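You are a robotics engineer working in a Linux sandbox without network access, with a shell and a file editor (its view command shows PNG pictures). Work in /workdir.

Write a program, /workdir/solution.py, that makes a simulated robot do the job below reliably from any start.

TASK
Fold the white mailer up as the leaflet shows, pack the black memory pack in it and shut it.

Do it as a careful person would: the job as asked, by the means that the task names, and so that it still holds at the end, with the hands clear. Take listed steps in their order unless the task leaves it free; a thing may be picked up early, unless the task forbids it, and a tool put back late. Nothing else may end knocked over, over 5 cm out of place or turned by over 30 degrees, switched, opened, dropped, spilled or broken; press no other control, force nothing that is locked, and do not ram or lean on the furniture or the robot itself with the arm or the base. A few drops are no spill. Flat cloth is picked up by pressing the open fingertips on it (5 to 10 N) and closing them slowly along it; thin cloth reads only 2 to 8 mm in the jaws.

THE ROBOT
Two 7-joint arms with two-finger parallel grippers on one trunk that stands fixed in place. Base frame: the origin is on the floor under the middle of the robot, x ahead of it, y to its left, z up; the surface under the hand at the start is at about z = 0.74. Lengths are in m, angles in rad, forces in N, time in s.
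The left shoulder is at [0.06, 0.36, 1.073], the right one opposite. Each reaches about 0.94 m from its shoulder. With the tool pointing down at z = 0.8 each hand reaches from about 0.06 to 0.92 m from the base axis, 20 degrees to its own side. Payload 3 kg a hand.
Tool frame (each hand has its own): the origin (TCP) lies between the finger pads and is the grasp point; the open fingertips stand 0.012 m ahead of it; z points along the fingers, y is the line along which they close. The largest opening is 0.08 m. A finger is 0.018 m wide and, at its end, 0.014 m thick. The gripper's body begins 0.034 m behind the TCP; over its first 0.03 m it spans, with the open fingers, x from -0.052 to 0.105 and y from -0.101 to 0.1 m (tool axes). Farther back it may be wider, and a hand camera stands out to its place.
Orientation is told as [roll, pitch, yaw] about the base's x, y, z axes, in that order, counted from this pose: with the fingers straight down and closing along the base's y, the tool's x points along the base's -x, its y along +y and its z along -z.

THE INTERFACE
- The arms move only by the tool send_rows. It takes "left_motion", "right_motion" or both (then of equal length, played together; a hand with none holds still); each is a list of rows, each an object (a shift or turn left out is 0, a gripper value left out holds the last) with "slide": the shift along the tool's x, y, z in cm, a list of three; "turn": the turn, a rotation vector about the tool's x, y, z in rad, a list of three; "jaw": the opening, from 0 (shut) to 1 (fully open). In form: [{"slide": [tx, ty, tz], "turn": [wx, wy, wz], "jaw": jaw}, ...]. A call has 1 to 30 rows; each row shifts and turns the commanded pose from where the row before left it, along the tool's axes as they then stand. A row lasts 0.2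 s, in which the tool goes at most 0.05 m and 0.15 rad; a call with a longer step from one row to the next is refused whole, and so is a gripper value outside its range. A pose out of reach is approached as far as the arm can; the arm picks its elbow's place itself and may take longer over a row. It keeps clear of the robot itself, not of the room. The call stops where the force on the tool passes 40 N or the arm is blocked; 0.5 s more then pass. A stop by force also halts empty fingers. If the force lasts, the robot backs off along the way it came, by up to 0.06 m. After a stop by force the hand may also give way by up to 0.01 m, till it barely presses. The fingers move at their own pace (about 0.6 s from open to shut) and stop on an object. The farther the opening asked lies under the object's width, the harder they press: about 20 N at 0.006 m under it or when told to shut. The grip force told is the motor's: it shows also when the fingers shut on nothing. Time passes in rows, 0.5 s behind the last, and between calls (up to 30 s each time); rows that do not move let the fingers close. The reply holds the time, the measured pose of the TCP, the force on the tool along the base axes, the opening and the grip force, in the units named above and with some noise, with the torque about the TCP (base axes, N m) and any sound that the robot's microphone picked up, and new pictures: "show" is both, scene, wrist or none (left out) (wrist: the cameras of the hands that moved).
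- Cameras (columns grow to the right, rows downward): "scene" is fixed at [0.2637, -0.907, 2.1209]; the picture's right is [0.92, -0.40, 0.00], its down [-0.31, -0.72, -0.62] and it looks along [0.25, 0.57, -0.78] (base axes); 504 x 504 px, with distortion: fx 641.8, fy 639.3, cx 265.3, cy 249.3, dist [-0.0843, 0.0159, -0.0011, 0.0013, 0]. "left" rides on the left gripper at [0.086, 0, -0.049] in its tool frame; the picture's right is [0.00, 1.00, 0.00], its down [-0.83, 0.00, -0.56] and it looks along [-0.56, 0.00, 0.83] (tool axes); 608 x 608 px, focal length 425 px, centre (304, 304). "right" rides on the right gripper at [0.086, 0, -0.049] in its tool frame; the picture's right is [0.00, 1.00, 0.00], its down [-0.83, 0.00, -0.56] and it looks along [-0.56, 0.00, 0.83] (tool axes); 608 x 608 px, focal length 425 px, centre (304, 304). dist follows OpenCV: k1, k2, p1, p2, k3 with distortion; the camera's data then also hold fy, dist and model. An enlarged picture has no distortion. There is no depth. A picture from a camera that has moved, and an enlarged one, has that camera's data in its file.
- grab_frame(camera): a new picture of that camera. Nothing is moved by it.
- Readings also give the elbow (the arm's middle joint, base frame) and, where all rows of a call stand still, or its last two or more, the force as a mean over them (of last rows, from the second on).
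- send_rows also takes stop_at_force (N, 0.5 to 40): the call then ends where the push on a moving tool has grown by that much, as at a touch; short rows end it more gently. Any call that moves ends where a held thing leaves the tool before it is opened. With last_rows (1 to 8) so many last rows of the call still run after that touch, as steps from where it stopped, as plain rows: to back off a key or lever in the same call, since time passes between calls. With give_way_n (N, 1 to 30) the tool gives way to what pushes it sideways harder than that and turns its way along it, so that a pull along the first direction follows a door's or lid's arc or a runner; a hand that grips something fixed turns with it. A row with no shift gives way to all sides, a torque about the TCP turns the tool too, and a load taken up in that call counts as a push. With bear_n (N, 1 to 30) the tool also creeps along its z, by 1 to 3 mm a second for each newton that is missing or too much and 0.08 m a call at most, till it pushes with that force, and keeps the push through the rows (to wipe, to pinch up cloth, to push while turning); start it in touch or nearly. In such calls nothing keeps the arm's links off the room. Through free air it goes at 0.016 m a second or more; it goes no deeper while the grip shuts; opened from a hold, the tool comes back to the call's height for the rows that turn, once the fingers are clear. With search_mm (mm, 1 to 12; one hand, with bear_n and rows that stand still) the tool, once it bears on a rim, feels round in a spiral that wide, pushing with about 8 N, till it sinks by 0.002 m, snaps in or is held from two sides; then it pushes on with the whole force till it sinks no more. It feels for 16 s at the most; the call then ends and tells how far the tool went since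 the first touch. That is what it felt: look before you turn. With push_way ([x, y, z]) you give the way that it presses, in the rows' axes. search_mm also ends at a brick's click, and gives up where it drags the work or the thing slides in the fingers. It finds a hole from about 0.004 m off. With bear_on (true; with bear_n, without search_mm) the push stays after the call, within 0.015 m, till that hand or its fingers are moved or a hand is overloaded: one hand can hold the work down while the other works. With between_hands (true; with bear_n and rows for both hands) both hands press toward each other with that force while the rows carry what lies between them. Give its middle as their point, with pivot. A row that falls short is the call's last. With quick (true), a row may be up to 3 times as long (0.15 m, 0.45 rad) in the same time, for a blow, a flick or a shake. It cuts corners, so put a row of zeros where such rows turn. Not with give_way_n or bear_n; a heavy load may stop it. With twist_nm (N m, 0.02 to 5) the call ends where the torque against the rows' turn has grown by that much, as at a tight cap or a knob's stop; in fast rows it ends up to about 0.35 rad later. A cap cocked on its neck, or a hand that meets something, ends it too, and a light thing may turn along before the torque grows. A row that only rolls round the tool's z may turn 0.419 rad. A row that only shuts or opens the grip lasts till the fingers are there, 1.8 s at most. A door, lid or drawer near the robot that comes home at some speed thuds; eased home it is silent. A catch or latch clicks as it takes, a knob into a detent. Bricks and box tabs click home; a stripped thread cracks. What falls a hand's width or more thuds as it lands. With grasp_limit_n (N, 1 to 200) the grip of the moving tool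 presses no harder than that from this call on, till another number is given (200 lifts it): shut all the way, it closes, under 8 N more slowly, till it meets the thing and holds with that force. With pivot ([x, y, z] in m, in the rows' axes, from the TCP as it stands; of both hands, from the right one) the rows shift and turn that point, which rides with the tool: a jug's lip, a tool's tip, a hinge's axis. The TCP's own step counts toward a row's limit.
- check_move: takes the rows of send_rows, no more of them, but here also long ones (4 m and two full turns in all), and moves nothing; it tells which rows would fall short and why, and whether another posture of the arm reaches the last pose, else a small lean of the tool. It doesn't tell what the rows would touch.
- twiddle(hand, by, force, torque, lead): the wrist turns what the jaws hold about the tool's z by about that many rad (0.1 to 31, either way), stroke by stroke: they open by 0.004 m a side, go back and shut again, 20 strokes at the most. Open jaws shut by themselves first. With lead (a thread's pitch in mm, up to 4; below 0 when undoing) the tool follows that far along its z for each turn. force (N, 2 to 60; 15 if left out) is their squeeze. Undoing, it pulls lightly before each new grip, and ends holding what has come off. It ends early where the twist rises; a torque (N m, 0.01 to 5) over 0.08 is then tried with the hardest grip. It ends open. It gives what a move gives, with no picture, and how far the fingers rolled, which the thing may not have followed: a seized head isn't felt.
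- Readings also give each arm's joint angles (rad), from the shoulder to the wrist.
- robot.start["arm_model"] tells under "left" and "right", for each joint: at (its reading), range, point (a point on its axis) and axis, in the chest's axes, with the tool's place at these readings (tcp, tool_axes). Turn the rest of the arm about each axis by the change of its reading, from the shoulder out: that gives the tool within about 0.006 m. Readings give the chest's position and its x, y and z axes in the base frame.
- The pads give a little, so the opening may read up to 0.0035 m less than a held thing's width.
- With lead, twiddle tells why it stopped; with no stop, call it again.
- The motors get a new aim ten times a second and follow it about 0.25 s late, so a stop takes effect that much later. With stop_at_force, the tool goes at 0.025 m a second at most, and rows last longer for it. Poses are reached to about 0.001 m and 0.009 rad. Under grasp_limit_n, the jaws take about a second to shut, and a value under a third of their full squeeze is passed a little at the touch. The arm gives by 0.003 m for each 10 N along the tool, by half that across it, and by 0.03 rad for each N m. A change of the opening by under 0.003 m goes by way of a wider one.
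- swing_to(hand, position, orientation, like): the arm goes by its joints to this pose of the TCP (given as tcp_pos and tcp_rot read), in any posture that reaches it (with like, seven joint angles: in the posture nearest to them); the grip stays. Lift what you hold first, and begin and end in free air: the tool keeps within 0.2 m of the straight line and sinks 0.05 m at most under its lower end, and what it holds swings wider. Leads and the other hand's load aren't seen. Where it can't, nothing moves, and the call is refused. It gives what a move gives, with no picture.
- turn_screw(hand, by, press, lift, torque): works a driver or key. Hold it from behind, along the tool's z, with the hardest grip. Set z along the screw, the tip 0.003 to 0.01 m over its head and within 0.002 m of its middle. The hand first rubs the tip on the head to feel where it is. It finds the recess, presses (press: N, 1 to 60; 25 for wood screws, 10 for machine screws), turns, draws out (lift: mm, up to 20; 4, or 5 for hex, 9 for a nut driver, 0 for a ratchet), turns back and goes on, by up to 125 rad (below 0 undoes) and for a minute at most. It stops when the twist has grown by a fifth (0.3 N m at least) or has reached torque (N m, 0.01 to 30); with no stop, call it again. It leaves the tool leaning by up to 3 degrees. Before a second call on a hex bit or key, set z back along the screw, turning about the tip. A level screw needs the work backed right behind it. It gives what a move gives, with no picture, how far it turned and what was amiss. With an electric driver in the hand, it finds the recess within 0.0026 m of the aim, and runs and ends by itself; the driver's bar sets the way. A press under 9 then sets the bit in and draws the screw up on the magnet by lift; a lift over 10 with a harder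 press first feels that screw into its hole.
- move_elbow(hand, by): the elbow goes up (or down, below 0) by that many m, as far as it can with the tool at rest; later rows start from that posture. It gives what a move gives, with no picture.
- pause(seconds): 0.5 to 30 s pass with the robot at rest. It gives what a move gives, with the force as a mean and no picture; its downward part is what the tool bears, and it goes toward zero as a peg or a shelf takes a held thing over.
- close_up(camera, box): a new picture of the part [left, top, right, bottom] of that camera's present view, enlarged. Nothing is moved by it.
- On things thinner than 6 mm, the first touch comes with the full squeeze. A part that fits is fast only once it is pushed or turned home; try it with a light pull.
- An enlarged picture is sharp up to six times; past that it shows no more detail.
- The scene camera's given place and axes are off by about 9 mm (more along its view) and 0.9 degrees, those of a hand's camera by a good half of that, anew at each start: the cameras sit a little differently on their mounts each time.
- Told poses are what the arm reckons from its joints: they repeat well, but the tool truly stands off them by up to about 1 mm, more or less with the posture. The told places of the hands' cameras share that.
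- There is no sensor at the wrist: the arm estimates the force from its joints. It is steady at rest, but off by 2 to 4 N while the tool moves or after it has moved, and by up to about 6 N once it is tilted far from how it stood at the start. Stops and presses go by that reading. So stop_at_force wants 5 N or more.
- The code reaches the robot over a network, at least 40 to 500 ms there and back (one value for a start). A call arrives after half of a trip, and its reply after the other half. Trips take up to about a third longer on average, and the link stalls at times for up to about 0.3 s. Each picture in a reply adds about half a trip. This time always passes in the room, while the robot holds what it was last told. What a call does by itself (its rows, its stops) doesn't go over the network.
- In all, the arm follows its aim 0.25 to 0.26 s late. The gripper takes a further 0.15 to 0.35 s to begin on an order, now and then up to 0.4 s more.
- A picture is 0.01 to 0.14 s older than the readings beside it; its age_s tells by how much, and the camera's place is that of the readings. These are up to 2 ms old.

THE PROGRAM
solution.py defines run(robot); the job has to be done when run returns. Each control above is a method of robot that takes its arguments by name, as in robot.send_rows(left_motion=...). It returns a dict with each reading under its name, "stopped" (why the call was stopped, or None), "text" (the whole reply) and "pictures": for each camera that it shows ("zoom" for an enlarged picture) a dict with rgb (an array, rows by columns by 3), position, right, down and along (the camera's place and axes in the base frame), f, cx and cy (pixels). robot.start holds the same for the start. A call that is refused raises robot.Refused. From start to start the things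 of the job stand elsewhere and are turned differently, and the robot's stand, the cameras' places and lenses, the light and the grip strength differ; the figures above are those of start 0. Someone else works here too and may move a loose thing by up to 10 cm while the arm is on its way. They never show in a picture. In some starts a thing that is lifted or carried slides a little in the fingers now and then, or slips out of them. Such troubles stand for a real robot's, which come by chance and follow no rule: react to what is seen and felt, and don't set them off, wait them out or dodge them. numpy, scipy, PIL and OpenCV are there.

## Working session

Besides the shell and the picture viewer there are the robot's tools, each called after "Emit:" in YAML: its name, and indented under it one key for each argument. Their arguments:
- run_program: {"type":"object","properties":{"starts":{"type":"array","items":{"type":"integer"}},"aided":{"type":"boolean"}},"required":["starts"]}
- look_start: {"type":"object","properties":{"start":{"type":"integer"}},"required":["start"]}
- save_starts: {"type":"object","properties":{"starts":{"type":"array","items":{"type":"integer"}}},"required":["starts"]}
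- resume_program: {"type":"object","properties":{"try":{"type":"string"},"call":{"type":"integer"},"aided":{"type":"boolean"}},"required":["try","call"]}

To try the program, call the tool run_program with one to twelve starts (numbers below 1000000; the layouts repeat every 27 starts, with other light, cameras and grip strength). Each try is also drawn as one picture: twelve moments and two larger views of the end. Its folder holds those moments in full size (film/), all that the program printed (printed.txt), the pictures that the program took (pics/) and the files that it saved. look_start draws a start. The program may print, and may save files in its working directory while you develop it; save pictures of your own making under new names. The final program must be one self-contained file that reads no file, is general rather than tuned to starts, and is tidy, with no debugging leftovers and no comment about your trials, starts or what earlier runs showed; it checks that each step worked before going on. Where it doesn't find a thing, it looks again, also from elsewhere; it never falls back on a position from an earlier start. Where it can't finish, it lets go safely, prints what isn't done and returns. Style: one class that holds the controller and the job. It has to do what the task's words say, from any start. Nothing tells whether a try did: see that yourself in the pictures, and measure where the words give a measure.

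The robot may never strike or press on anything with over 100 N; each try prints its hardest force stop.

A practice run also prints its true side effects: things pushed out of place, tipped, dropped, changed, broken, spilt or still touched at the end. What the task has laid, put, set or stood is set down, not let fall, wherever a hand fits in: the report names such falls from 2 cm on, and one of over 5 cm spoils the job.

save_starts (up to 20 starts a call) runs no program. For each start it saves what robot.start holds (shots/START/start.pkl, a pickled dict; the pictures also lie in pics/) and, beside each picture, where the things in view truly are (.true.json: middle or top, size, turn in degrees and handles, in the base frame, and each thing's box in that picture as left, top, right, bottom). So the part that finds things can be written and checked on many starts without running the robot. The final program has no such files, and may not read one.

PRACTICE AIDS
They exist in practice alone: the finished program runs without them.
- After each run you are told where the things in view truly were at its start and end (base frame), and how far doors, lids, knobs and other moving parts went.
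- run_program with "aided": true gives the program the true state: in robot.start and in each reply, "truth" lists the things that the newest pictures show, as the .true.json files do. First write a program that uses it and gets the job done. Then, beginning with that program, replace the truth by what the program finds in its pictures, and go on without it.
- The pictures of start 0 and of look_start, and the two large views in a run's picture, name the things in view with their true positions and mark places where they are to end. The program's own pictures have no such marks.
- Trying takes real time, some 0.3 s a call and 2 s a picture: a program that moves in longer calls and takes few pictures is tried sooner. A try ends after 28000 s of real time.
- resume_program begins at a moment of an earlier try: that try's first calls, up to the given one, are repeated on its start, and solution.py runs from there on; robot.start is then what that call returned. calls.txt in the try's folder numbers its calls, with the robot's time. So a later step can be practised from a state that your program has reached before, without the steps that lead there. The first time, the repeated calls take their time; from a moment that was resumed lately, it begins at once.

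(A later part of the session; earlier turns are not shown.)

```bash
cd /workdir; wc -l src/*; cat src/0head.py src/1ctl.py
```

```text
  121 src/0head.py
  174 src/1ctl.py
  216 src/2see.py
  253 src/3place.py
  274 src/4fold.py
   90 src/5job.py
 1128 total
"""Fold the white mailer up, pack the black memory pack in it and shut it.

Lengths are in mm and angles in degrees. The mailer's frame has its origin under the middle of the
bottom panel, u along the long side, v toward the lid and z up. One hand works (A) while the other
holds (B). The steps are written for a right-hand worker; with side = -1 they run mirrored.
"""
import re
from itertools import groupby

import cv2
import numpy as np
from scipy.spatial.transform import Rotation

TABLE = 740.0
CARD = 3.0
TIP = 12.1
CORNER = 8.7
CAMERA = (86, 0, -49)
FINGERS_DOWN = np.diag([-1.0, 1.0, -1.0])
PACK_HEIGHT = 26.0
CELL = 4.0
HANDS = ('left', 'right')
YAW_FRONT, YAW_BACK, YAW_SIDES, YAW_LID = -168, -135, -90, -180
CORNER_PAIRS = (((146.3, 54), (-146.3, -54)), ((146.3, -54), (-146.3, 54)),
                ((146.3, -54), (-82.5, 213)), ((-146.3, -54), (82.5, 213)))


def sin(a):
    return np.sin(np.radians(a))


def cos(a):
    return np.cos(np.radians(a))


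def wrap(a, period=360):
    return (a + period / 2) % period - period / 2


def heading(v):
    return np.degrees(np.arctan2(v[1], v[0]))


def turned(vector):
    """Rotation matrix of a rotation vector in degrees."""
    return cv2.Rodrigues(np.radians(np.array(vector, float)))[0]


def twist(pose):
    """Rotation vector of a pose, in degrees."""
    return Rotation.from_matrix(pose[:3, :3]).as_rotvec(degrees=True)


def frame(point, rotation):
    pose = np.eye(4)
    pose[:3, :3], pose[:3, 3] = rotation, point
    return pose


def shifted(pose, x=0, y=0, z=0):
    return frame((x, y, z), np.eye(3)) @ pose


def on_table(x, y, yaw):
    return frame((x, y, TABLE), turned((0, 0, yaw)))


def carried(pose, points):
    return np.asarray(points, float) @ pose[:3, :3].T + pose[:3, 3]


def hand(point, camera, lean_u=0, lean_v=0, at=(0, 0, TIP)):
    """Tool pose with its point `at` on `point`, its camera side toward the heading `camera`
    and its top leaning toward +u and +v."""
    rotation = turned((-lean_v, lean_u, 0)) @ turned((0, 0, camera - 180)) @ FINGERS_DOWN
    return frame(np.array(point, float) - rotation @ np.array(at, float), rotation)


def tips(first, second, lean=0):
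    """Tool pose with one corner of each fingertip on a point, leaning toward the camera side."""
    first, second = np.array(first, float), np.array(second, float)
    y = (second - first) / np.linalg.norm(second - first)
    z = y * y[2] - (0, 0, 1)
    z /= np.linalg.norm(z)
    rotation = np.c_[np.cross(y, z), y, z] @ turned((0, -lean, 0))
    return frame((first + second) / 2 - rotation @ (-CORNER, 0, TIP), rotation)


def die_cut():
    """The flat mailer: panel -> (parent, point on its crease, way out from the crease, outline).
    Panels at +u are marked +, those at -u are marked -."""
    def rectangle(u0, u1, v0, v1):
        return np.array([(u0, v0), (u1, v0), (u1, v1), (u0, v1)], float)

    ear = np.array([(90, 59.5), (139, 59.5), (142.7, 63.5), (142.7, 92), (117.5, 106), (90, 107.7)])
    wing = np.array([(82, 112.5), (89, 113.2), (96.2, 117), (104.5, 124.2), (111.8, 133.2), (116.8, 141),
                     (126, 158.2), (126, 197.5), (82.8, 213)])
    tuck = np.array([(77.2, 219.2)] + [(56.2 + 21 * cos(a), 245 + 21 * sin(a)) for a in range(0, 91, 18)])
    inner = np.array([(153.2, -54), (205, -51), (205, 51), (153.2, 54)])
    panels = {
        'bottom': (None, None, None, rectangle(-93.2, 93.2, -56.5, 56.5)),
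        'front': ('bottom', (0, -56.5), (0, -1), rectangle(-90.5, 90.5, -109.5, -56.5)),
        'back': ('bottom', (0, 56.5), (0, 1), rectangle(-90.5, 90.5, 56.5, 109.6)),
        'lid': ('back', (0, 109.6), (0, 1), rectangle(-82.5, 82.5, 109.6, 219.2)),
        'tuck': ('lid', (0, 219.2), (0, 1), np.r_[tuck, tuck[::-1] * (-1, 1)])}
    for mark, s in (('+', 1), ('-', -1)):
        for name, parent, u, outline in (
                ('front ear', 'front', 90, ear * (1, -1)),
                ('back ear', 'back', 90, ear),
                ('outer', 'bottom', 93.2, rectangle(93.2, 146.3, -58.2, 58.2)),
                ('top', 'outer+', 146.3, rectangle(146.3, 153.2, -54, 54)),
                ('inner', 'top+', 153.2, inner),
                ('wing', 'lid', 82, wing)):
            panels[name + mark] = (parent.replace('+', mark), (s * u, 0), (s, 0), outline * (s, 1))
    return panels


PANELS = die_cut()


class MailerJob:
    """The two-arm controller, the seeing and the job."""

    def __init__(self, robot):
        self.robot = robot
        self.read = dict(robot.start)
        self.mounts = {name: np.zeros(6) for name in HANDS}
        self.offsets = {name: np.zeros(3) for name in HANDS}
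        self.aims = {name: self.measured(name) for name in HANDS}
        self.trails = {name: [] for name in HANDS}
        self.place = np.zeros(3)
        self.folds = dict.fromkeys(PANELS, 0.0)
        self.site = None
        self.table_edge = None
        self.lid_room = None
        self.side = 1
        self.clicks = 0

    # ------------------------------------------------------------------ moving, in the base frame

    def measured(self, name):
        rotation = Rotation.from_euler('xyz', self.read[name + '_tcp_rot']).as_matrix() @ FINGERS_DOWN
        return frame(np.array(self.read[name + '_tcp_pos']) * 1000 + self.offsets[name], rotation)

    def opening(self, name):
        return self.read[name + '_opening'] * 1000

    def call(self, control, **arguments):
        try:
            reply = getattr(self.robot, control)(**arguments)
        except self.robot.Refused as refusal:
            raise RuntimeError(f'a move was refused: {refusal}') from None
        self.read.update(reply)
        self.clicks += sum(line.count('click') for line in reply['text'].split('\n') if 'heard' in line)
        return reply

    def wait(self, seconds):
        self.call('pause', seconds=seconds)

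    def send(self, poses, jaws, **options):
        """One call that leads the hands through these poses, a row for each."""
        motions = {}
        for name, path in poses.items():
            motions[name + '_motion'] = rows = []
            for start, end in zip([self.aims[name], *path], path):
                move = np.linalg.inv(start) @ end
                rows.append({'slide': (move[:3, 3] / 10).tolist(), 'turn': np.radians(twist(move)).tolist()})
                if jaws.get(name) is not None:
                    rows[-1]['jaw'] = float(jaws[name]) / 80
        reply = self.call('send_rows', **motions, **options)
        short = 'out of reach' in reply['text']
        for name, path in poses.items():
            self.aims[name] = self.measured(name) if reply['stopped'] or short else path[-1]
        return reply['stopped'], short

    def follow(self, paths, jaws=None, step=40, turn=7, carrying=False, tries=4, **options):
        """Lead the hands through their poses together, by rows of at most `step` mm and `turn` degrees.
        Tells whether they got there: a touch asked for, or losing what is carried, ends it early.
        After a mere jolt, the holder bears on again and the move goes on."""
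        dense = {name: [self.aims[name]] for name in paths}
        for i in range(max(map(len, paths.values()))):
            legs = {name: (dense[name][-1], np.linalg.inv(dense[name][-1]) @ path[min(i, len(path) - 1)])
                    for name, path in paths.items()}
            count = int(np.ceil(max(max(np.linalg.norm(move[:3, 3]) / step, np.linalg.norm(twist(move)) / turn, 1) - 1e-6
                                    for _, move in legs.values())))
            for name, (start, move) in legs.items():
                dense[name] += [start @ frame(move[:3, 3] * share, turned(twist(move) * share))
                                for share in np.arange(1, count + 1) / count]
        for first in range(1, len(next(iter(dense.values()))), 30):
            still = {name: (self.aims[name], self.read[name + '_force'][2]) for name in HANDS if name not in paths}
            stopped, short = self.send({name: path[first:first + 30] for name, path in dense.items()}, jaws or {}, **options)
            if short:
                raise RuntimeError('a pose was out of reach')
            done = first + (int(re.search(r'row (\d+)', stopped + ' row 1').group(1)) - 1 if stopped else 30)
            for name, path in dense.items():
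                self.trails[name] += [(pose, self.opening(name)) for pose in path[first:done]]
            if not stopped:
                continue
            jolt = 'passed its limit' in stopped
            for name, (aim, push) in still.items():
                if jolt and (push < 6 or self.read[name + '_force'][2] < push - 5):
                    self.aims[name] = self.measured(name)
                    self.follow({name: [aim]}, step=3, tries=max(tries - 1, 0))
            if not jolt and ('stop_at_force' in options or carrying):
                return False
            if tries == 0:
                raise RuntimeError(f'a move was stopped: {stopped}')
            rest = {name: path[done:] for name, path in dense.items()}
            return self.follow(rest, jaws, step, turn, carrying, tries - 1 if done < 4 else 4, **options)
        return True

    @staticmethod
    def lean_and_roll(name, pose):
        """Place, lean and roll of a pose. The roll is counted so that it never passes the wrist's stop."""
        top = -pose[:3, 2]
        axis = np.cross((0, 0, 1), top)
        lean = axis / max(np.linalg.norm(axis), 1e-9) * np.degrees(np.arccos(np.clip(top[2], -1, 1)))
        mirror = 1 if name == 'right' else -1
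        stop = heading((pose[0, 3] - 60, mirror * pose[1, 3] + 360)) + 45
        roll = mirror * heading(turned(-lean) @ pose[:3, 0])
        return np.r_[pose[:3, 3], lean, mirror * ((roll - stop) % 360 + stop)]

    def swing(self, paths, jaws=None, carrying=False):
        """Travel through free air, rolling the wrists round their free side."""
        length = max(map(len, paths.values()))
        stations = {name: np.array([self.lean_and_roll(name, pose)
                                    for pose in [self.aims[name], *path, *[path[-1]] * (length - len(path))]])
                    for name, path in paths.items()}
        dense = {name: [] for name in paths}
        for i in range(length):
            legs = [path[i + 1] - path[i] for path in stations.values()]
            count = int(np.ceil(max(max(np.linalg.norm(leg[:3]) / 45, np.linalg.norm(leg[3:]) / 7.5, 1) for leg in legs)))
            for name, path in stations.items():
                dense[name] += [frame(q[:3], turned(q[3:6]) @ turned((0, 0, q[6] - 180)) @ FINGERS_DOWN)
                                for q in np.linspace(path[i], path[i + 1], count + 1)[1:]]
        arrived = self.follow(dense, jaws, step=48, turn=8.4, carrying=carrying)
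        self.trails.update({name: [(self.aims[name], self.opening(name))] for name in paths})
        return arrived

    def straighten(self, name):
        """In free air: bring an elbow that has wandered back over the line from shoulder to hand."""
        angles = self.read[name + '_joint angles']
        if abs(angles[2]) > 0.2:
            pose = shifted(self.aims[name], *-self.offsets[name])
            wrist = carried(pose, (0, 0, -210))
            azimuth = np.radians(heading((wrist[0] - 60, 360 + wrist[1] * (1 if name == 'right' else -1))))
            self.call('swing_to', hand=name, position=(pose[:3, 3] / 1000).tolist(),
                      orientation=Rotation.from_matrix(pose[:3, :3] @ FINGERS_DOWN).as_euler('xyz').tolist(),
                      like=[azimuth, 0.1, 0, angles[3], 0, angles[5], angles[6]])

    def raised(self, name, height):
        pose = self.aims[name]
        return shifted(pose, z=max(0, TABLE + height - pose[2, 3]))

    def standby(self, name):
        """Where a hand waits, well to its own side of the work."""
        middle = self.place[1] if self.site is None else self.site[1]
        if name == 'left':
            return hand((470, middle + 360, TABLE + 260), 160)
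        return hand((470, max(middle - 330, -560), TABLE + 260), 200)

    # ------------------------------------------------------------------ moving, in the mailer's frame

    def hand_of(self, role):
        return 'right' if (role == 'A') == (self.side > 0) else 'left'

    def in_room(self, pose):
        return on_table(*self.place) @ np.diag([self.side, 1, 1, 1.0]) @ pose @ np.diag([1, self.side, 1, 1.0])

    def aim(self, role):
        pose = np.linalg.inv(on_table(*self.place)) @ self.aims[self.hand_of(role)]
        return np.diag([self.side, 1, 1, 1.0]) @ pose @ np.diag([1, self.side, 1, 1.0])

    def force(self, role):
        return np.array(self.read[self.hand_of(role) + '_force']) @ on_table(*self.place)[:3, :3] * (self.side, 1, 1)

    def go(self, role, *poses, jaw=None, **options):
        name = self.hand_of(role)
        return self.follow({name: [self.in_room(pose) for pose in poses]}, {name: jaw}, **options)

    def travel(self, role, *poses, jaw=None, carrying=False):
        name = self.hand_of(role)
        return self.swing({name: [self.in_room(pose) for pose in poses]}, {name: jaw}, carrying)

    def grip(self, role, jaw, rows=4):
        return self.go(role, *[self.aim(role)] * rows, jaw=jaw)

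    def press(self, role, pose, newtons):
        """Come down on a touching pose and bear on it with no sideways load."""
        self.go(role, shifted(pose, z=3), step=20)
        free = self.force(role)
        self.go(role, shifted(pose, z=-0.29 * newtons), step=2)
        for _ in range(2):
            x, y, z = self.force(role) - free
            self.go(role, shifted(self.aim(role), x / 5, y / 5, (z - newtons) / 2.6), step=2)
```

```bash
cd /workdir; cat src/2see.py
```

```text
    # ------------------------------------------------------------------ seeing

    def prepare(self, camera, picture):
        """A picture with its camera's told pose and a map of how wood-coloured each pixel is."""
        rgb = cv2.GaussianBlur(np.asarray(picture['rgb'], np.float32), (0, 0), 0.7)
        warmth = np.log((rgb[..., 0] + 8) / (rgb[..., 2] + 8))
        warm = (warmth > 0.27) & (warmth < 0.95) & (rgb[..., 1] > 50)
        wood = float(np.median(warmth[warm])) if warm.sum() > 3000 else 0.55
        light = float(np.median(rgb[..., 1][warm])) if warm.sum() > 3000 else 130.0
        clear = np.ones(warmth.shape, np.float32)
        clear[470:] = 0
        if self.read[camera + '_opening'] > 0.07:
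            clear[470:, 185:425] = 1
        axes = np.array([picture['right'], picture['down'], picture['along']], float).T
        return dict(camera=camera, rgb=rgb / light, clear=clear, warmth=warmth - wood, light=rgb[..., 1] / light,
                    pose=frame(np.array(picture['position']) * 1000, Rotation.from_matrix(axes).as_matrix()),
                    f=picture['f'], centre=np.array([picture['cx'], picture['cy']]) - 0.5)

    def look(self, *names):
        self.wait(0.5)
        return [self.prepare(name, self.call('grab_frame', camera=name)['pictures'][name]) for name in names]

    @staticmethod
    def viewpoint(target, azimuth, tilt, distance):
        """The tool pose whose camera looks at the target from this heading and tilt from the vertical."""
        way = np.array((sin(tilt) * cos(azimuth), sin(tilt) * sin(azimuth), cos(tilt)))
        lean = tilt - 34
        return hand(target + distance * way, azimuth, lean * cos(azimuth), lean * sin(azimuth), at=CAMERA)

    def eye(self, view, mounts=None):
        """The camera's pose, corrected for how it sits on its mount."""
        mount = (mounts or self.mounts)[view['camera']]
        return shifted(view['pose'], *self.offsets[view['camera']]) @ frame(mount[:3], turned(mount[3:]))

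    def project(self, view, points, mounts=None):
        seen = carried(np.linalg.inv(self.eye(view, mounts)), points)
        return seen[..., :2] / np.maximum(seen[..., 2:], 5) * view['f'] + view['centre']

    @staticmethod
    def sample(image, pixels):
        pixels = np.asarray(pixels, np.float32)
        return cv2.remap(image, pixels[..., 0], pixels[..., 1], cv2.INTER_LINEAR)

    def from_above(self, view):
        """Ground points of a grid over the work area and what the view shows there: seen, wood, white."""
        x, y = np.meshgrid(np.arange(150, 1100, CELL), np.arange(-700, 600, CELL), indexing='ij')
        pixels = self.project(view, np.dstack([x, y, np.full(x.shape, TABLE)]))
        seen = self.sample(view['clear'], pixels) > 0.99
        warmth, light = self.sample(view['warmth'], pixels), self.sample(view['light'], pixels)
        wood = seen & (np.abs(warmth) < 0.27) & (light > 0.45)
        return np.dstack([x, y]), seen, wood, seen & (warmth < -0.27) & (light > 0.9)

    @staticmethod
    def panel_poses(folds):
        poses = {}
        for name, (parent, point, out, _) in PANELS.items():
            poses[name] = np.eye(4)
            if parent:
                rotation = turned(np.cross((*out, 0), (0, 0, 1)) * folds[name])
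                point = np.array((*point, CARD / 2))
                poses[name] = poses[parent] @ frame(point - rotation @ point, rotation)
        return poses

    def find_blank(self, views):
        """The rough place of the flat blank: where its shape matches the white best. None if nowhere well."""
        half = 68
        maps = [self.from_above(view) for view in views]
        ground = maps[0][0]
        evidence = sum(2.0 * white - seen for _, seen, _, white in maps)
        evidence = (evidence / np.maximum(sum(seen for _, seen, _, _ in maps), 1)).astype(np.float32)
        best, place = 0.55, None
        for yaw in range(0, 360, 3):
            pose = frame((0, 0, 0), turned((0, 0, yaw))) @ frame((0, -78, 0), np.eye(3))
            shape = np.zeros((2 * half + 1,) * 2, np.uint8)
            for *_, outline in PANELS.values():
                corners = carried(pose, np.c_[outline, np.zeros(len(outline))])[:, 1::-1] / CELL + half
                cv2.fillPoly(shape, [np.round(corners * 16).astype(np.int32)], 1, shift=4)
            rim = cv2.dilate(shape, np.ones((11, 11), np.uint8)) - shape
            score = cv2.filter2D(evidence, -1, (0.5 * shape / shape.sum() - 0.5 * rim / rim.sum()).astype(np.float32),
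                                 borderType=cv2.BORDER_CONSTANT)
            if score.max() > best:
                best = score.max()
                place = np.r_[ground[np.unravel_index(score.argmax(), score.shape)] + pose[:2, 3], wrap(yaw)]
        return place

    def outline(self, view, place, folds, mounts=None):
        """Points of the mailer's silhouette in a view: their panels, flat coordinates, pixels and ways out."""
        poses = self.panel_poses(folds)
        names, flat, pixels, ahead, hulls = [], [], [], [], []
        for name, (*_, corners) in PANELS.items():
            pose = on_table(*place) @ poses[name]
            solid = np.r_[np.c_[corners, np.zeros(len(corners))], np.c_[corners, np.full(len(corners), CARD)]]
            hulls.append(cv2.convexHull(self.project(view, carried(pose, solid), mounts).astype(np.float32))[:, 0])
            for a, b in zip(solid, np.roll(solid.reshape(2, -1, 3), -1, axis=1).reshape(-1, 3)):
                length = np.linalg.norm(b - a)
                count = int(length // 4.5)
                points = a + (b - a) * (np.arange(count)[:, None] + 0.5) / max(count, 1)
                names += [name] * count
                flat.append(points)
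                pixels.append(self.project(view, carried(pose, points), mounts))
                ahead.append(self.project(view, carried(pose, points + (b - a) / length), mounts))
        names, flat, pixels = np.array(names), np.concatenate(flat), np.concatenate(pixels)
        along = np.concatenate(ahead) - pixels
        out = np.c_[along[:, 1], -along[:, 0]] / np.maximum(np.linalg.norm(along, axis=1), 1e-6)[:, None]

        def covered(points):
            inside = np.zeros(len(points), bool)
            for hull in hulls:
                edge, to = np.roll(hull, -1, axis=0) - hull, points[:, None] - hull
                inside |= (edge[:, 0] * to[..., 1] - edge[:, 1] * to[..., 0] > 0).all(axis=1)
            return inside

        out[covered(pixels + 0.1 * out)] *= -1
        keep = ~covered(pixels + 0.1 * out) & ~covered(pixels + 5 * out) & covered(pixels - 1.5 * out)
        keep &= self.sample(view['clear'], pixels[None])[0] > 0.99
        return names[keep], flat[keep], pixels[keep], out[keep]

    def edges(self, view, pixels, out, reach):
        """For each pixel, how far out along its line white card gives way to wood, and whether it does."""
        steps = np.arange(-reach - 3, reach + 3.1, 0.5)
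        line = pixels[:, None] + steps[:, None] * out[:, None]
        across = np.c_[-out[:, 1], out[:, 0]][:, None]
        warmth = sum(self.sample(view['warmth'], line + k * across) for k in (-1, 0, 1)) / 3
        light, clear = self.sample(view['light'], line), self.sample(view['clear'], line)
        card, wood = warmth[:, :-12], warmth[:, 12:]
        rise = warmth[:, 8:-4] - warmth[:, 4:-8]
        fits = (card < -0.3) & (np.abs(wood) < 0.3) & (wood - card > 0.3) & (light[:, :-12] > 0.45)
        fits &= (clear[:, :-12] > 0.99) & (clear[:, 12:] > 0.99) & (light[:, 12:] > 0.3)
        peak = np.zeros(rise.shape, bool)
        peak[:, 1:-1] = (rise[:, 1:-1] >= rise[:, :-2]) & (rise[:, 1:-1] > rise[:, 2:]) & (rise[:, 1:-1] > 0.12)
        cost = np.where(fits & peak, np.abs(steps[6:-6]), np.inf)
        rows, best = np.arange(len(pixels)), np.clip(cost.argmin(axis=1), 1, rise.shape[1] - 2)
        before, at, after = (rise[rows, best + k] for k in (-1, 0, 1))
        fine = 0.25 * (before - after) / np.minimum(before - 2 * at + after, -1e-6)
        return steps[6:-6][best] + np.clip(fine, -0.5, 0.5), np.isfinite(cost.min(axis=1))

    def fit(self, views, place, folds=None, free=(), calibrate=False, reaches=(20, 12, 7, 4, 3, 3)):
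        """Fit the mailer's silhouette to the views: its place, the folds named free and, when calibrating,
        the cameras' mounts. Gives these, their uncertainty and the share of the silhouette that is seen."""
        given = {**self.folds, **(folds or {})}
        cameras = sorted({view['camera'] for view in views}) if calibrate else []
        prior = np.r_[place, [given[name] for name in free], np.zeros(6 * len(cameras))]
        spread = np.r_[50, 50, 20, [25.0] * len(free), [3, 3, 6, 0.5, 0.5, 0.5] * len(cameras)]
        x = np.r_[prior[:3 + len(free)], [value for camera in cameras for value in self.mounts[camera]]]

        def unpack(x):
            mounts = dict(zip(cameras, x[3 + len(free):].reshape(-1, 6)))
            return x[:3], {**given, **dict(zip(free, x[3:]))}, {**self.mounts, **mounts}

        def misses(x, matches):
            where, folds, mounts = unpack(x)
            poses = {name: on_table(*where) @ pose for name, pose in self.panel_poses(folds).items()}
            result = [np.zeros(0)]
            for view, names, flat, targets, out in matches:
                points = np.zeros(flat.shape)
                for name in set(names):
                    points[names == name] = carried(poses[name], flat[names == name])
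                result.append(((self.project(view, points, mounts) - targets) * out).sum(axis=1))
            return np.concatenate(result)

        for reach in reaches:
            matches, total = [], 0
            for view in views:
                names, flat, pixels, out = self.outline(view, *unpack(x))
                if len(names):
                    offset, found = self.edges(view, pixels, out, reach)
                    matches.append((view, names[found], flat[found], (pixels + offset[:, None] * out)[found], out[found]))
                    total += len(names)
            miss = misses(x, matches)
            slope = np.array([(misses(x + 0.05 * unit, matches) - miss) / 0.05 for unit in np.eye(len(x))]).T
            step = np.zeros(len(x))
            for _ in range(8):
                weight = 0.2 / (1 + ((miss + slope @ step) / (0.25 * reach)) ** 2) ** 2
                normal = slope.T @ (slope * weight[:, None]) + np.diag(spread ** -2.0)
                step = -np.linalg.solve(normal, slope.T @ (weight * miss) + (x - prior) / spread ** 2)
            x = x + step
        place, folds, mounts = unpack(x)
        good = int((np.abs(misses(x, matches)) < 1.5).sum())
        doubt = dict(zip(('x', 'y', 'yaw', *free), np.sqrt(np.diag(np.linalg.inv(normal)))))
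        return dict(place=place, folds=folds, mounts=mounts, doubt=doubt, points=good, share=good / max(total, 1))

    def search(self, views, folds):
        """The rough place of the partly folded mailer, when it isn't where it was."""
        folds = {**self.folds, **folds}
        shifts = np.array([(x, y, 0) for x in range(-140, 141, 10) for y in range(-140, 141, 10)], float)
        best, place = -1.0, self.place
        for turn in range(-48, 49, 6):
            start, score = self.place + (0, 0, turn), np.zeros(len(shifts))
            poses = {name: on_table(*start) @ pose for name, pose in self.panel_poses(folds).items()}
            for view in views:
                names, flat, _, out = (part[::3] for part in self.outline(view, start, folds))
                if len(names):
                    points = np.array([carried(poses[name], point) for name, point in zip(names, flat)])
                    pixels = self.project(view, points + shifts[:, None])
                    inner, outer = (self.sample(view['warmth'], pixels + k * out) for k in (-9, 9))
                    score += ((inner < -0.3) & (np.abs(outer) < 0.27) & (self.sample(view['light'], pixels) > 0.5)).mean(axis=1)
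            if score.max() > best:
                best, place = score.max(), start + shifts[score.argmax()]
        return place

    def find_pack(self, views, floor=0.0):
        """Middle and heading of the pack, by its label: a bright island with a red stripe. None if unseen."""
        x, y = np.meshgrid(np.arange(250.0, 950), np.arange(-450.0, 520), indexing='ij')
        for view in views:
            pixels = self.project(view, np.dstack([x, y, np.full(x.shape, TABLE + floor + PACK_HEIGHT)]))
            rgb = self.sample(view['rgb'], pixels)
            red = rgb[..., 0] > 1.9 * rgb[..., 1] + 0.1
            for level in (0.8, 0.65, 0.95):
                count, labels, stats, _ = cv2.connectedComponentsWithStats((rgb.max(axis=2) > level).astype(np.uint8), connectivity=4)
                for label in np.nonzero((stats[:, cv2.CC_STAT_AREA] > 2000) & (stats[:, cv2.CC_STAT_AREA] < 3400))[0]:
                    cells = np.argwhere(labels == label)
                    middle, size, angle = cv2.minAreaRect(cells.astype(np.float32))
                    if abs(max(size) - 70.5) < 6 and abs(min(size) - 40.5) < 5 and 0.1 < red[tuple(cells.T)].mean() < 0.45:
                        return np.array([middle[0] + x[0, 0], middle[1] + y[0, 0], angle + 90 * (size[0] < size[1])])
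        return None
```

```bash
cd /workdir; cat src/3place.py src/5job.py
```

```text
    # ------------------------------------------------------------------ finding things

    def overview(self):
        """Views of the near and the far half of the table from both hands."""
        self.swing({name: [self.raised(name, 260)] for name in HANDS}, dict.fromkeys(HANDS, 80))
        views = []
        for x, tilt in ((520, 8), (740, 28)):
            self.swing({name: [self.viewpoint((x, y, TABLE), 180, tilt, 450)] for name, y in zip(HANDS, (150, -230))})
            views += self.look(*HANDS)
        return views

    def calibrate(self):
        """Find from views all round the flat blank where it lies and how each camera sits on its hand.
        What the left arm then tells differently from the right one is kept as its offset."""
        middle = carried(on_table(*self.place), (0, 78, 0))
        results = {}
        for name, other, stations, target in (
                ('right', 'left', ((190, 30), (270, 22), (350, 5)), middle),
                ('left', 'right', ((150, 22), (90, 30), (20, 5)), (min(middle[0], 590), max(middle[1], -190), TABLE))):
            views = []
            self.swing({other: [self.raised(other, 260), self.standby(other)]}, {other: 80})
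            self.straighten(other)
            for azimuth, tilt in stations:
                self.swing({name: [self.raised(name, 260), self.viewpoint(target, azimuth, tilt, 370)]}, {name: 80})
                views += self.look(name)
            results[name] = result = self.fit(views, self.place, calibrate=True, reaches=(24, 16, 10, 6, 4, 3, 3))
            self.mounts = result['mounts']
            if min(self.fit([view], result['place'], reaches=(3,))['share'] for view in views) < 0.25:
                return False
        self.place = results['right']['place']
        offset = np.r_[(self.place - results['left']['place'])[:2], 0]
        if np.linalg.norm(offset) > 6:
            return False
        self.offsets['left'] += offset
        self.aims['left'] = shifted(self.aims['left'], *offset)
        return True

    def survey(self):
        """Find the flat blank and choose where to work on it."""
        for _ in range(4):
            views = self.overview()
            place = self.find_blank(views)
            if place is not None:
                self.place = self.fit(views, place)['place']
                if self.calibrate():
                    if self.site is None:
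                        self.choose_site(views)
                    return
        raise RuntimeError('the flat mailer was not found')

    def choose_site(self, views):
        """The work site: clear of the table's right end and of what stands at the back, with the bottom
        panel well on the table."""
        maps = [self.from_above(view) for view in views]
        x, y = np.moveaxis(maps[0][0], 2, 0)
        wood = cv2.morphologyEx(np.any([m[2] for m in maps], axis=0).astype(np.uint8), cv2.MORPH_OPEN, np.ones((3, 3)))
        count, labels, stats, _ = cv2.connectedComponentsWithStats(wood)
        table = np.isin(labels, [label for label in range(1, count) if stats[label, cv2.CC_STAT_AREA] > 800])
        self.table_edge = x[table.sum(axis=1) > 20, 0].min()
        middle = y[0, table.sum(axis=0) > 15].min() + 255
        white = np.any([m[3] for m in maps], axis=0) & (wood == 0)
        count, labels, stats, _ = cv2.connectedComponentsWithStats(
            cv2.morphologyEx(white.astype(np.uint8), cv2.MORPH_OPEN, np.ones((3, 3))))
        standing = np.isin(labels, [label for label in range(1, count) if stats[label, cv2.CC_STAT_AREA] > 300])
        u, v, _ = np.moveaxis(carried(np.linalg.inv(on_table(*self.place)), np.dstack([x, y, x * 0])), 2, 0)
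        standing &= ~((np.abs(u) < 220) & (np.abs(v - 78) < 200) & ((np.abs(u) < 155) | (np.abs(v) < 70)))
        standing &= (x > self.table_edge + 350) & (np.abs(y - middle - 10) < 240)
        self.site = np.array([max(min(550, x[standing].min(initial=1000) - 255), self.table_edge + 85), middle])
        self.lid_room = max(x[standing & (y < middle - 140)].min(initial=1000) - 305, self.table_edge + 85)

    def inspect(self, states=({},), free=()):
        """Look at the mailer from both sides; take its place and the likeliest of these states of its folds."""
        for azimuth, tilt in ((105, 38), (135, 38), (80, 45)):
            target = (min(self.place[0], 570), max(self.place[1], -215), TABLE + 40)
            self.swing({name: [self.raised(name, 250), self.viewpoint(target, sign * azimuth, tilt, 380)]
                        for name, sign in zip(HANDS, (1, -1))}, dict.fromkeys(HANDS, 80))
            for name in HANDS:
                self.straighten(name)
            views = self.look(*HANDS)
            for lost in (False, True):
                results = [self.fit(views, self.search(views, folds) if lost else self.place, folds, free) for folds in states]
                best = max(results, key=lambda result: result['share'])
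                if best['share'] > 0.4:
                    self.place, self.folds = best['place'], best['folds']
                    return views
        raise RuntimeError('the mailer was lost from sight')

    def confirm_place(self, *roles):
        """A last look from the hovering hands: has the mailer been moved meanwhile?"""
        result = self.fit(self.look(*map(self.hand_of, roles)), self.place, reaches=(12, 8, 6))
        if result['share'] < 0.15 or np.linalg.norm((result['place'] - self.place)[:2]) > 9:
            raise RuntimeError('the mailer is not where it was')

    def locate_pack(self):
        for x, y, azimuth in ((560, 280, 160), (460, 250, 180), (700, 220, 180), (560, 120, 110), (560, 400, 180)):
            self.swing({'right': [self.raised('right', 250), self.standby('right')]})
            target = (max(x, self.table_edge + 100), self.site[1] + y, TABLE)
            self.swing({'left': [self.raised('left', 250), self.viewpoint(target, azimuth, 12, 380)]}, {'left': 80})
            pack = self.find_pack(self.look('left'))
            if pack is not None:
                return pack
        raise RuntimeError('the memory pack was not found')

    # ------------------------------------------------------------------ the pack

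    def holds_pack(self):
        return 46 < self.opening('left') < 57

    def pick_pack(self, pack):
        """The left hand takes the pack across its width, toward the end on the camera's side."""
        def over(height):
            camera = wrap(pack[2] - 165, 180) + 165
            return hand((pack[0] + 14 * cos(camera), pack[1] + 14 * sin(camera), TABLE + height), camera)

        for _ in range(4):
            self.swing({'left': [self.raised('left', 170), over(170), over(75)]}, {'left': 80})
            seen = self.find_pack(self.look('left'))
            if seen is None:
                seen = self.locate_pack()
            moved, pack = np.linalg.norm((seen - pack)[:2]) > 12 or abs(wrap(seen[2] - pack[2], 180)) > 12, seen
            if not moved:
                self.swing({'left': [over(45)]}, {'left': 70})
                if self.follow({'left': [over(13)]}, step=5, stop_at_force=9):
                    self.follow({'left': [over(13)] * 5}, {'left': 0})
                    if self.holds_pack():
                        return
                self.follow({'left': [self.aims['left']] * 3 + [self.raised('left', 60)]}, {'left': 76}, step=20)
        raise RuntimeError('the memory pack could not be picked up')

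    def set_pack_down(self, pose):
        """Lower the pack till it stands, with the tool near this pose, and let go."""
        self.follow({'left': [shifted(pose, z=8)]}, step=20)
        self.follow({'left': [shifted(pose, z=-8)]}, step=2, stop_at_force=6)
        self.follow({'left': [self.aims['left']] * 4}, {'left': 68})
        self.follow({'left': [shifted(self.aims['left'], z=60)]}, step=25)

    def park_pack(self):
        """Set the pack aside if it lies where the mailer and the hands need room."""
        spot = self.site + (70, 330)
        for _ in range(4):
            pack = self.locate_pack()
            if pack[1] - max(26, 44 * abs(sin(pack[2])) + 26 * abs(cos(pack[2]))) > spot[1] - 36:
                return
            self.pick_pack(pack)
            down = hand((spot[0] - 14, spot[1], TABLE + 13), 180)
            if self.swing({'left': [self.raised('left', 42), shifted(down, z=17)]}, carrying=True) and self.holds_pack():
                self.set_pack_down(down)
        raise RuntimeError('the memory pack could not be set aside')

    def put_pack_in(self):
        def over(height, v=-10):
            return hand((0, v, height), -90)

        self.pick_pack(self.locate_pack())
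        name = self.hand_of('A')
        if (self.swing({name: [self.raised(name, 90)]}, carrying=True)
                and self.travel('A', shifted(over(80), 170, -25), over(80, -25), over(76), carrying=True)
                and self.holds_pack()):
            self.set_pack_down(self.in_room(over(13 + CARD)))
            self.go('A', over(130, -30), step=25)

    # ------------------------------------------------------------------ turning the flat blank

    def cage_plan(self, goal):
        """The way of the blank toward the goal, as far as the hands can take it side by side,
        and the inside corner of its outline for each of them."""
        turn = wrap(goal[2] - self.place[2])
        share = np.linspace(0, 1, 41)[:, None]
        yaws = self.place[2] + turn * share
        to_middle = 78 * np.c_[-sin(yaws), cos(yaws)]
        middles = goal[:2] + to_middle[-1] * np.clip(1 - abs(turn) * (1 - share) / 40, 0, 1)
        middles += (self.place[:2] + to_middle[0] - middles[0]) * np.clip(1 - share * max(1, abs(turn) / 35), 0, 1)
        places = np.c_[middles - to_middle, yaws]
        options = []
        for pair in CORNER_PAIRS + tuple(pair[::-1] for pair in CORNER_PAIRS):
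            left, right = (np.array([carried(on_table(*place), (*np.multiply(corner, 1.08), 0))[:2] for place in places])
                           for corner in pair)
            margin = np.min([780 - np.linalg.norm(left - (60, 360), axis=1), 780 - np.linalg.norm(right - (60, -360), axis=1),
                             (left - right)[:, 1] - 180, left[:, 0] - 320, right[:, 0] - 320,
                             85 - np.abs(yaws[:, 0] - yaws[0])], axis=0)
            count = int(np.cumprod(margin >= 0).sum())
            if count > 2:
                options.append((count, margin[:count].min(), pair))
        if not options:
            return None, None
        count, _, pair = max(options)
        return places[:count], dict(zip(HANDS, pair))

    def turn_blank(self, places, corners):
        """Cage the blank between two shut fingertips and slide it through these places."""
        nearest = {name: min(carried(on_table(*place), (*corners[name], 0))[0] for place in places) for name in HANDS}
        quarters = {name: round(wrap(outward * (165 if nearest[name] > 430 else 95) - places[:, 2].mean()) / 90)
                    for name, outward in zip(HANDS, (1, -1))}

        def fingers(stations, gap, z):
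            paths = {}
            for name, (u, v) in corners.items():
                half = np.add((11.5, CORNER) if quarters[name] % 2 else (CORNER, 11.5), gap)
                pose = hand((u + np.sign(u) * half[0], v + np.sign(v) * half[1], z), 90 * quarters[name])
                overhang = nearest[name] < self.table_edge + 15
                paths[name] = [shifted(on_table(*place) @ pose, z=0.7 * overhang) for place in stations]
            return paths

        self.side = 1
        self.swing({name: [self.raised(name, 220), shifted(path[0], z=110), path[0]]
                    for name, path in fingers(places[:1], 9, 70).items()}, dict.fromkeys(HANDS, 80))
        self.confirm_place('A', 'B')
        self.follow(fingers(places[:1], 9, 12), dict.fromkeys(HANDS, 0), step=12)
        self.follow(fingers(places[:1], 9, 1.1), step=4)
        self.follow(fingers(places[:1], 0.7, 1.1), step=3)
        self.follow(fingers(places, 0.7, 1.1), step=12, turn=4)
        self.place = places[-1]
        self.follow(fingers(places[-1:], 5, 2), step=3)
        self.follow(fingers(places[-1:], 5, 60), step=25)

    def drag_blank(self, goal):
        """Where no cage is in reach: drag the blank a little way under the nearer hand's fingertips."""
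        self.side = 1 if self.place[1] < 0 else -1
        way = goal[:2] - self.place[:2]
        way *= min(1, 90 / max(np.linalg.norm(way), 1))
        touch = np.linalg.inv(on_table(*self.place)) @ hand((*self.place[:2], TABLE + CARD), 180)
        touch = np.diag([self.side, 1, 1, 1.0]) @ touch @ np.diag([1, self.side, 1, 1.0])
        self.swing({self.hand_of('B'): [self.raised(self.hand_of('B'), 250), self.standby(self.hand_of('B'))]})
        self.travel('A', shifted(touch, z=120), shifted(touch, z=30), jaw=80)
        self.press('A', touch, 8)
        name = self.hand_of('A')
        self.follow({name: [shifted(self.aims[name], *way)]}, step=3)
        self.follow({name: [self.raised(name, 60)]}, step=20)

    def is_at(self, goal):
        return np.linalg.norm(self.place[:2] - goal[:2]) < 20 and abs(wrap(self.place[2] - goal[2])) < 5

    def lay_out(self):
        """Bring the flat blank to the work site, with the lid to the right."""
        goal = np.r_[self.site, YAW_FRONT]
        for attempt in range(9):
            if self.is_at(goal) and attempt and not self.calibrate():
                self.survey()
            if self.is_at(goal):
                return
            try:
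                places, corners = self.cage_plan(goal)
                if corners:
                    self.turn_blank(places, corners)
                else:
                    self.drag_blank(goal)
                self.inspect()
            except RuntimeError as trouble:
                print(f'Turning the blank: {trouble}.')
                self.let_go()
                self.survey()
        raise RuntimeError('the flat mailer could not be brought to the work site')

    # ------------------------------------------------------------------ the job

    def let_go(self):
        """Set down what is carried and draw the hands back the way they came, the worker first."""
        for name in map(self.hand_of, 'AB'):
            if self.aims[name][2, 3] > TABLE + 230 and len(self.trails[name]) < 2:
                continue
            try:
                if name == 'left' and self.holds_pack() and self.read['left_finger_force'] > 5:
                    self.follow({name: [shifted(self.aims[name], z=TABLE + 20 - self.aims[name][2, 3])]},
                                step=4, stop_at_force=6)
                    self.follow({name: [self.aims[name]] * 4}, {name: 68})
                else:
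                    for jaw, part in groupby(self.trails[name][::-1], lambda entry: round(entry[1] / 6) * 6):
                        self.follow({name: [self.aims[name]] * 2 + [pose for pose, _ in part]}, {name: min(jaw + 3, 80)})
                self.swing({name: [self.raised(name, 250), self.standby(name)]})
                self.straighten(name)
            except RuntimeError as trouble:
                print(f'Drawing the {name} hand back: {trouble}.')

    def achieve(self, what, side, action, done, states=(), free=()):
        """Do a step, look at the result and repeat the step if it did not work."""
        for _ in range(4):
            self.side, self.clicks, before = side, 0, dict(self.folds)
            try:
                action()
            except RuntimeError as trouble:
                print(f'{what}: {trouble}.')
                self.let_go()
            if done(self.inspect([{}, *states] + [before] * (before != self.folds), free)):
                return
        raise RuntimeError(f'{what} did not work')

    def bring_to(self, yaw):
        goal = np.r_[self.site, yaw]
        if yaw == YAW_BACK:
            goal[0] = min(goal[0], self.lid_room)
        if yaw == YAW_LID:
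            goal[0] = max(goal[0], self.table_edge + 105)
        if not self.is_at(goal):
            self.achieve('Turning the mailer', 1, lambda: self.slide_to(goal), lambda _: self.is_at(goal))

    def pack_is_in(self, views):
        self.swing({'right': [self.standby('right')]})
        self.swing({'left': [self.viewpoint((*self.place[:2], TABLE), 150, 22, 340)]})
        pack = self.find_pack(self.look('left'), CARD)
        return pack is not None and np.linalg.norm(pack[:2] - self.place[:2]) < 45

    def work(self):
        self.survey()
        self.park_pack()
        self.lay_out()
        self.achieve('Raising the front wall', -1, self.raise_front_wall,
                     lambda _: self.folds['front'] > 72, [{'front': 45}], ['front'])
        self.bring_to(YAW_BACK)
        self.achieve('Raising the back wall', 1, self.raise_back_wall,
                     lambda _: self.folds['back'] > 72, [{'back': 45}], ['front', 'back', 'lid', 'tuck'])
        self.bring_to(YAW_SIDES)
        for side, mark in ((1, '+'), (-1, '-')):
            ears = ['front ear' + mark, 'back ear' + mark]
            self.achieve('Folding the ears in', side, self.fold_ears,
                         lambda _: min(self.folds[ear] for ear in ears) > 60,
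                         [{ear: 0} for ear in ears], ['front', 'back', *ears])
        for side, mark in ((-1, '-'), (1, '+')):
            wall = ['outer' + mark, 'top' + mark, 'inner' + mark]
            self.achieve('Raising a side flap', side, self.raise_side_flap, lambda _: self.folds[wall[0]] > 25,
                         [], ['front', 'back', *wall])
            self.achieve('Building a side wall', side, self.build_side_wall,
                         lambda _: self.folds[wall[0]] > 82 and self.folds[wall[1]] > 60,
                         [dict(zip(wall, angles)) for angles in ((42, 0, 0), (50, 50, 45))], ['front', 'back', wall[0]])
        self.achieve('Putting the pack in', -1, self.put_pack_in, self.pack_is_in)
        for side, wing in ((1, 'wing+'), (-1, 'wing-')):
            self.achieve('Folding a wing in', side, self.fold_wing, lambda _: self.folds[wing] > 75,
                         [{wing: 50}], ['lid', 'tuck', wing])
        self.bring_to(YAW_LID)
        self.achieve('Shutting the lid', -1, self.close_up, lambda _: self.folds['lid'] > 85,
                     [{'lid': 55, 'tuck': 55}], ['lid'])

    def run(self):
        try:
            self.work()
            print('The mailer is folded, packed and shut.')
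        except RuntimeError as trouble:
            print(f'The job is not done: {trouble}.')
        self.let_go()


def run(robot):
    MailerJob(robot).run()
```

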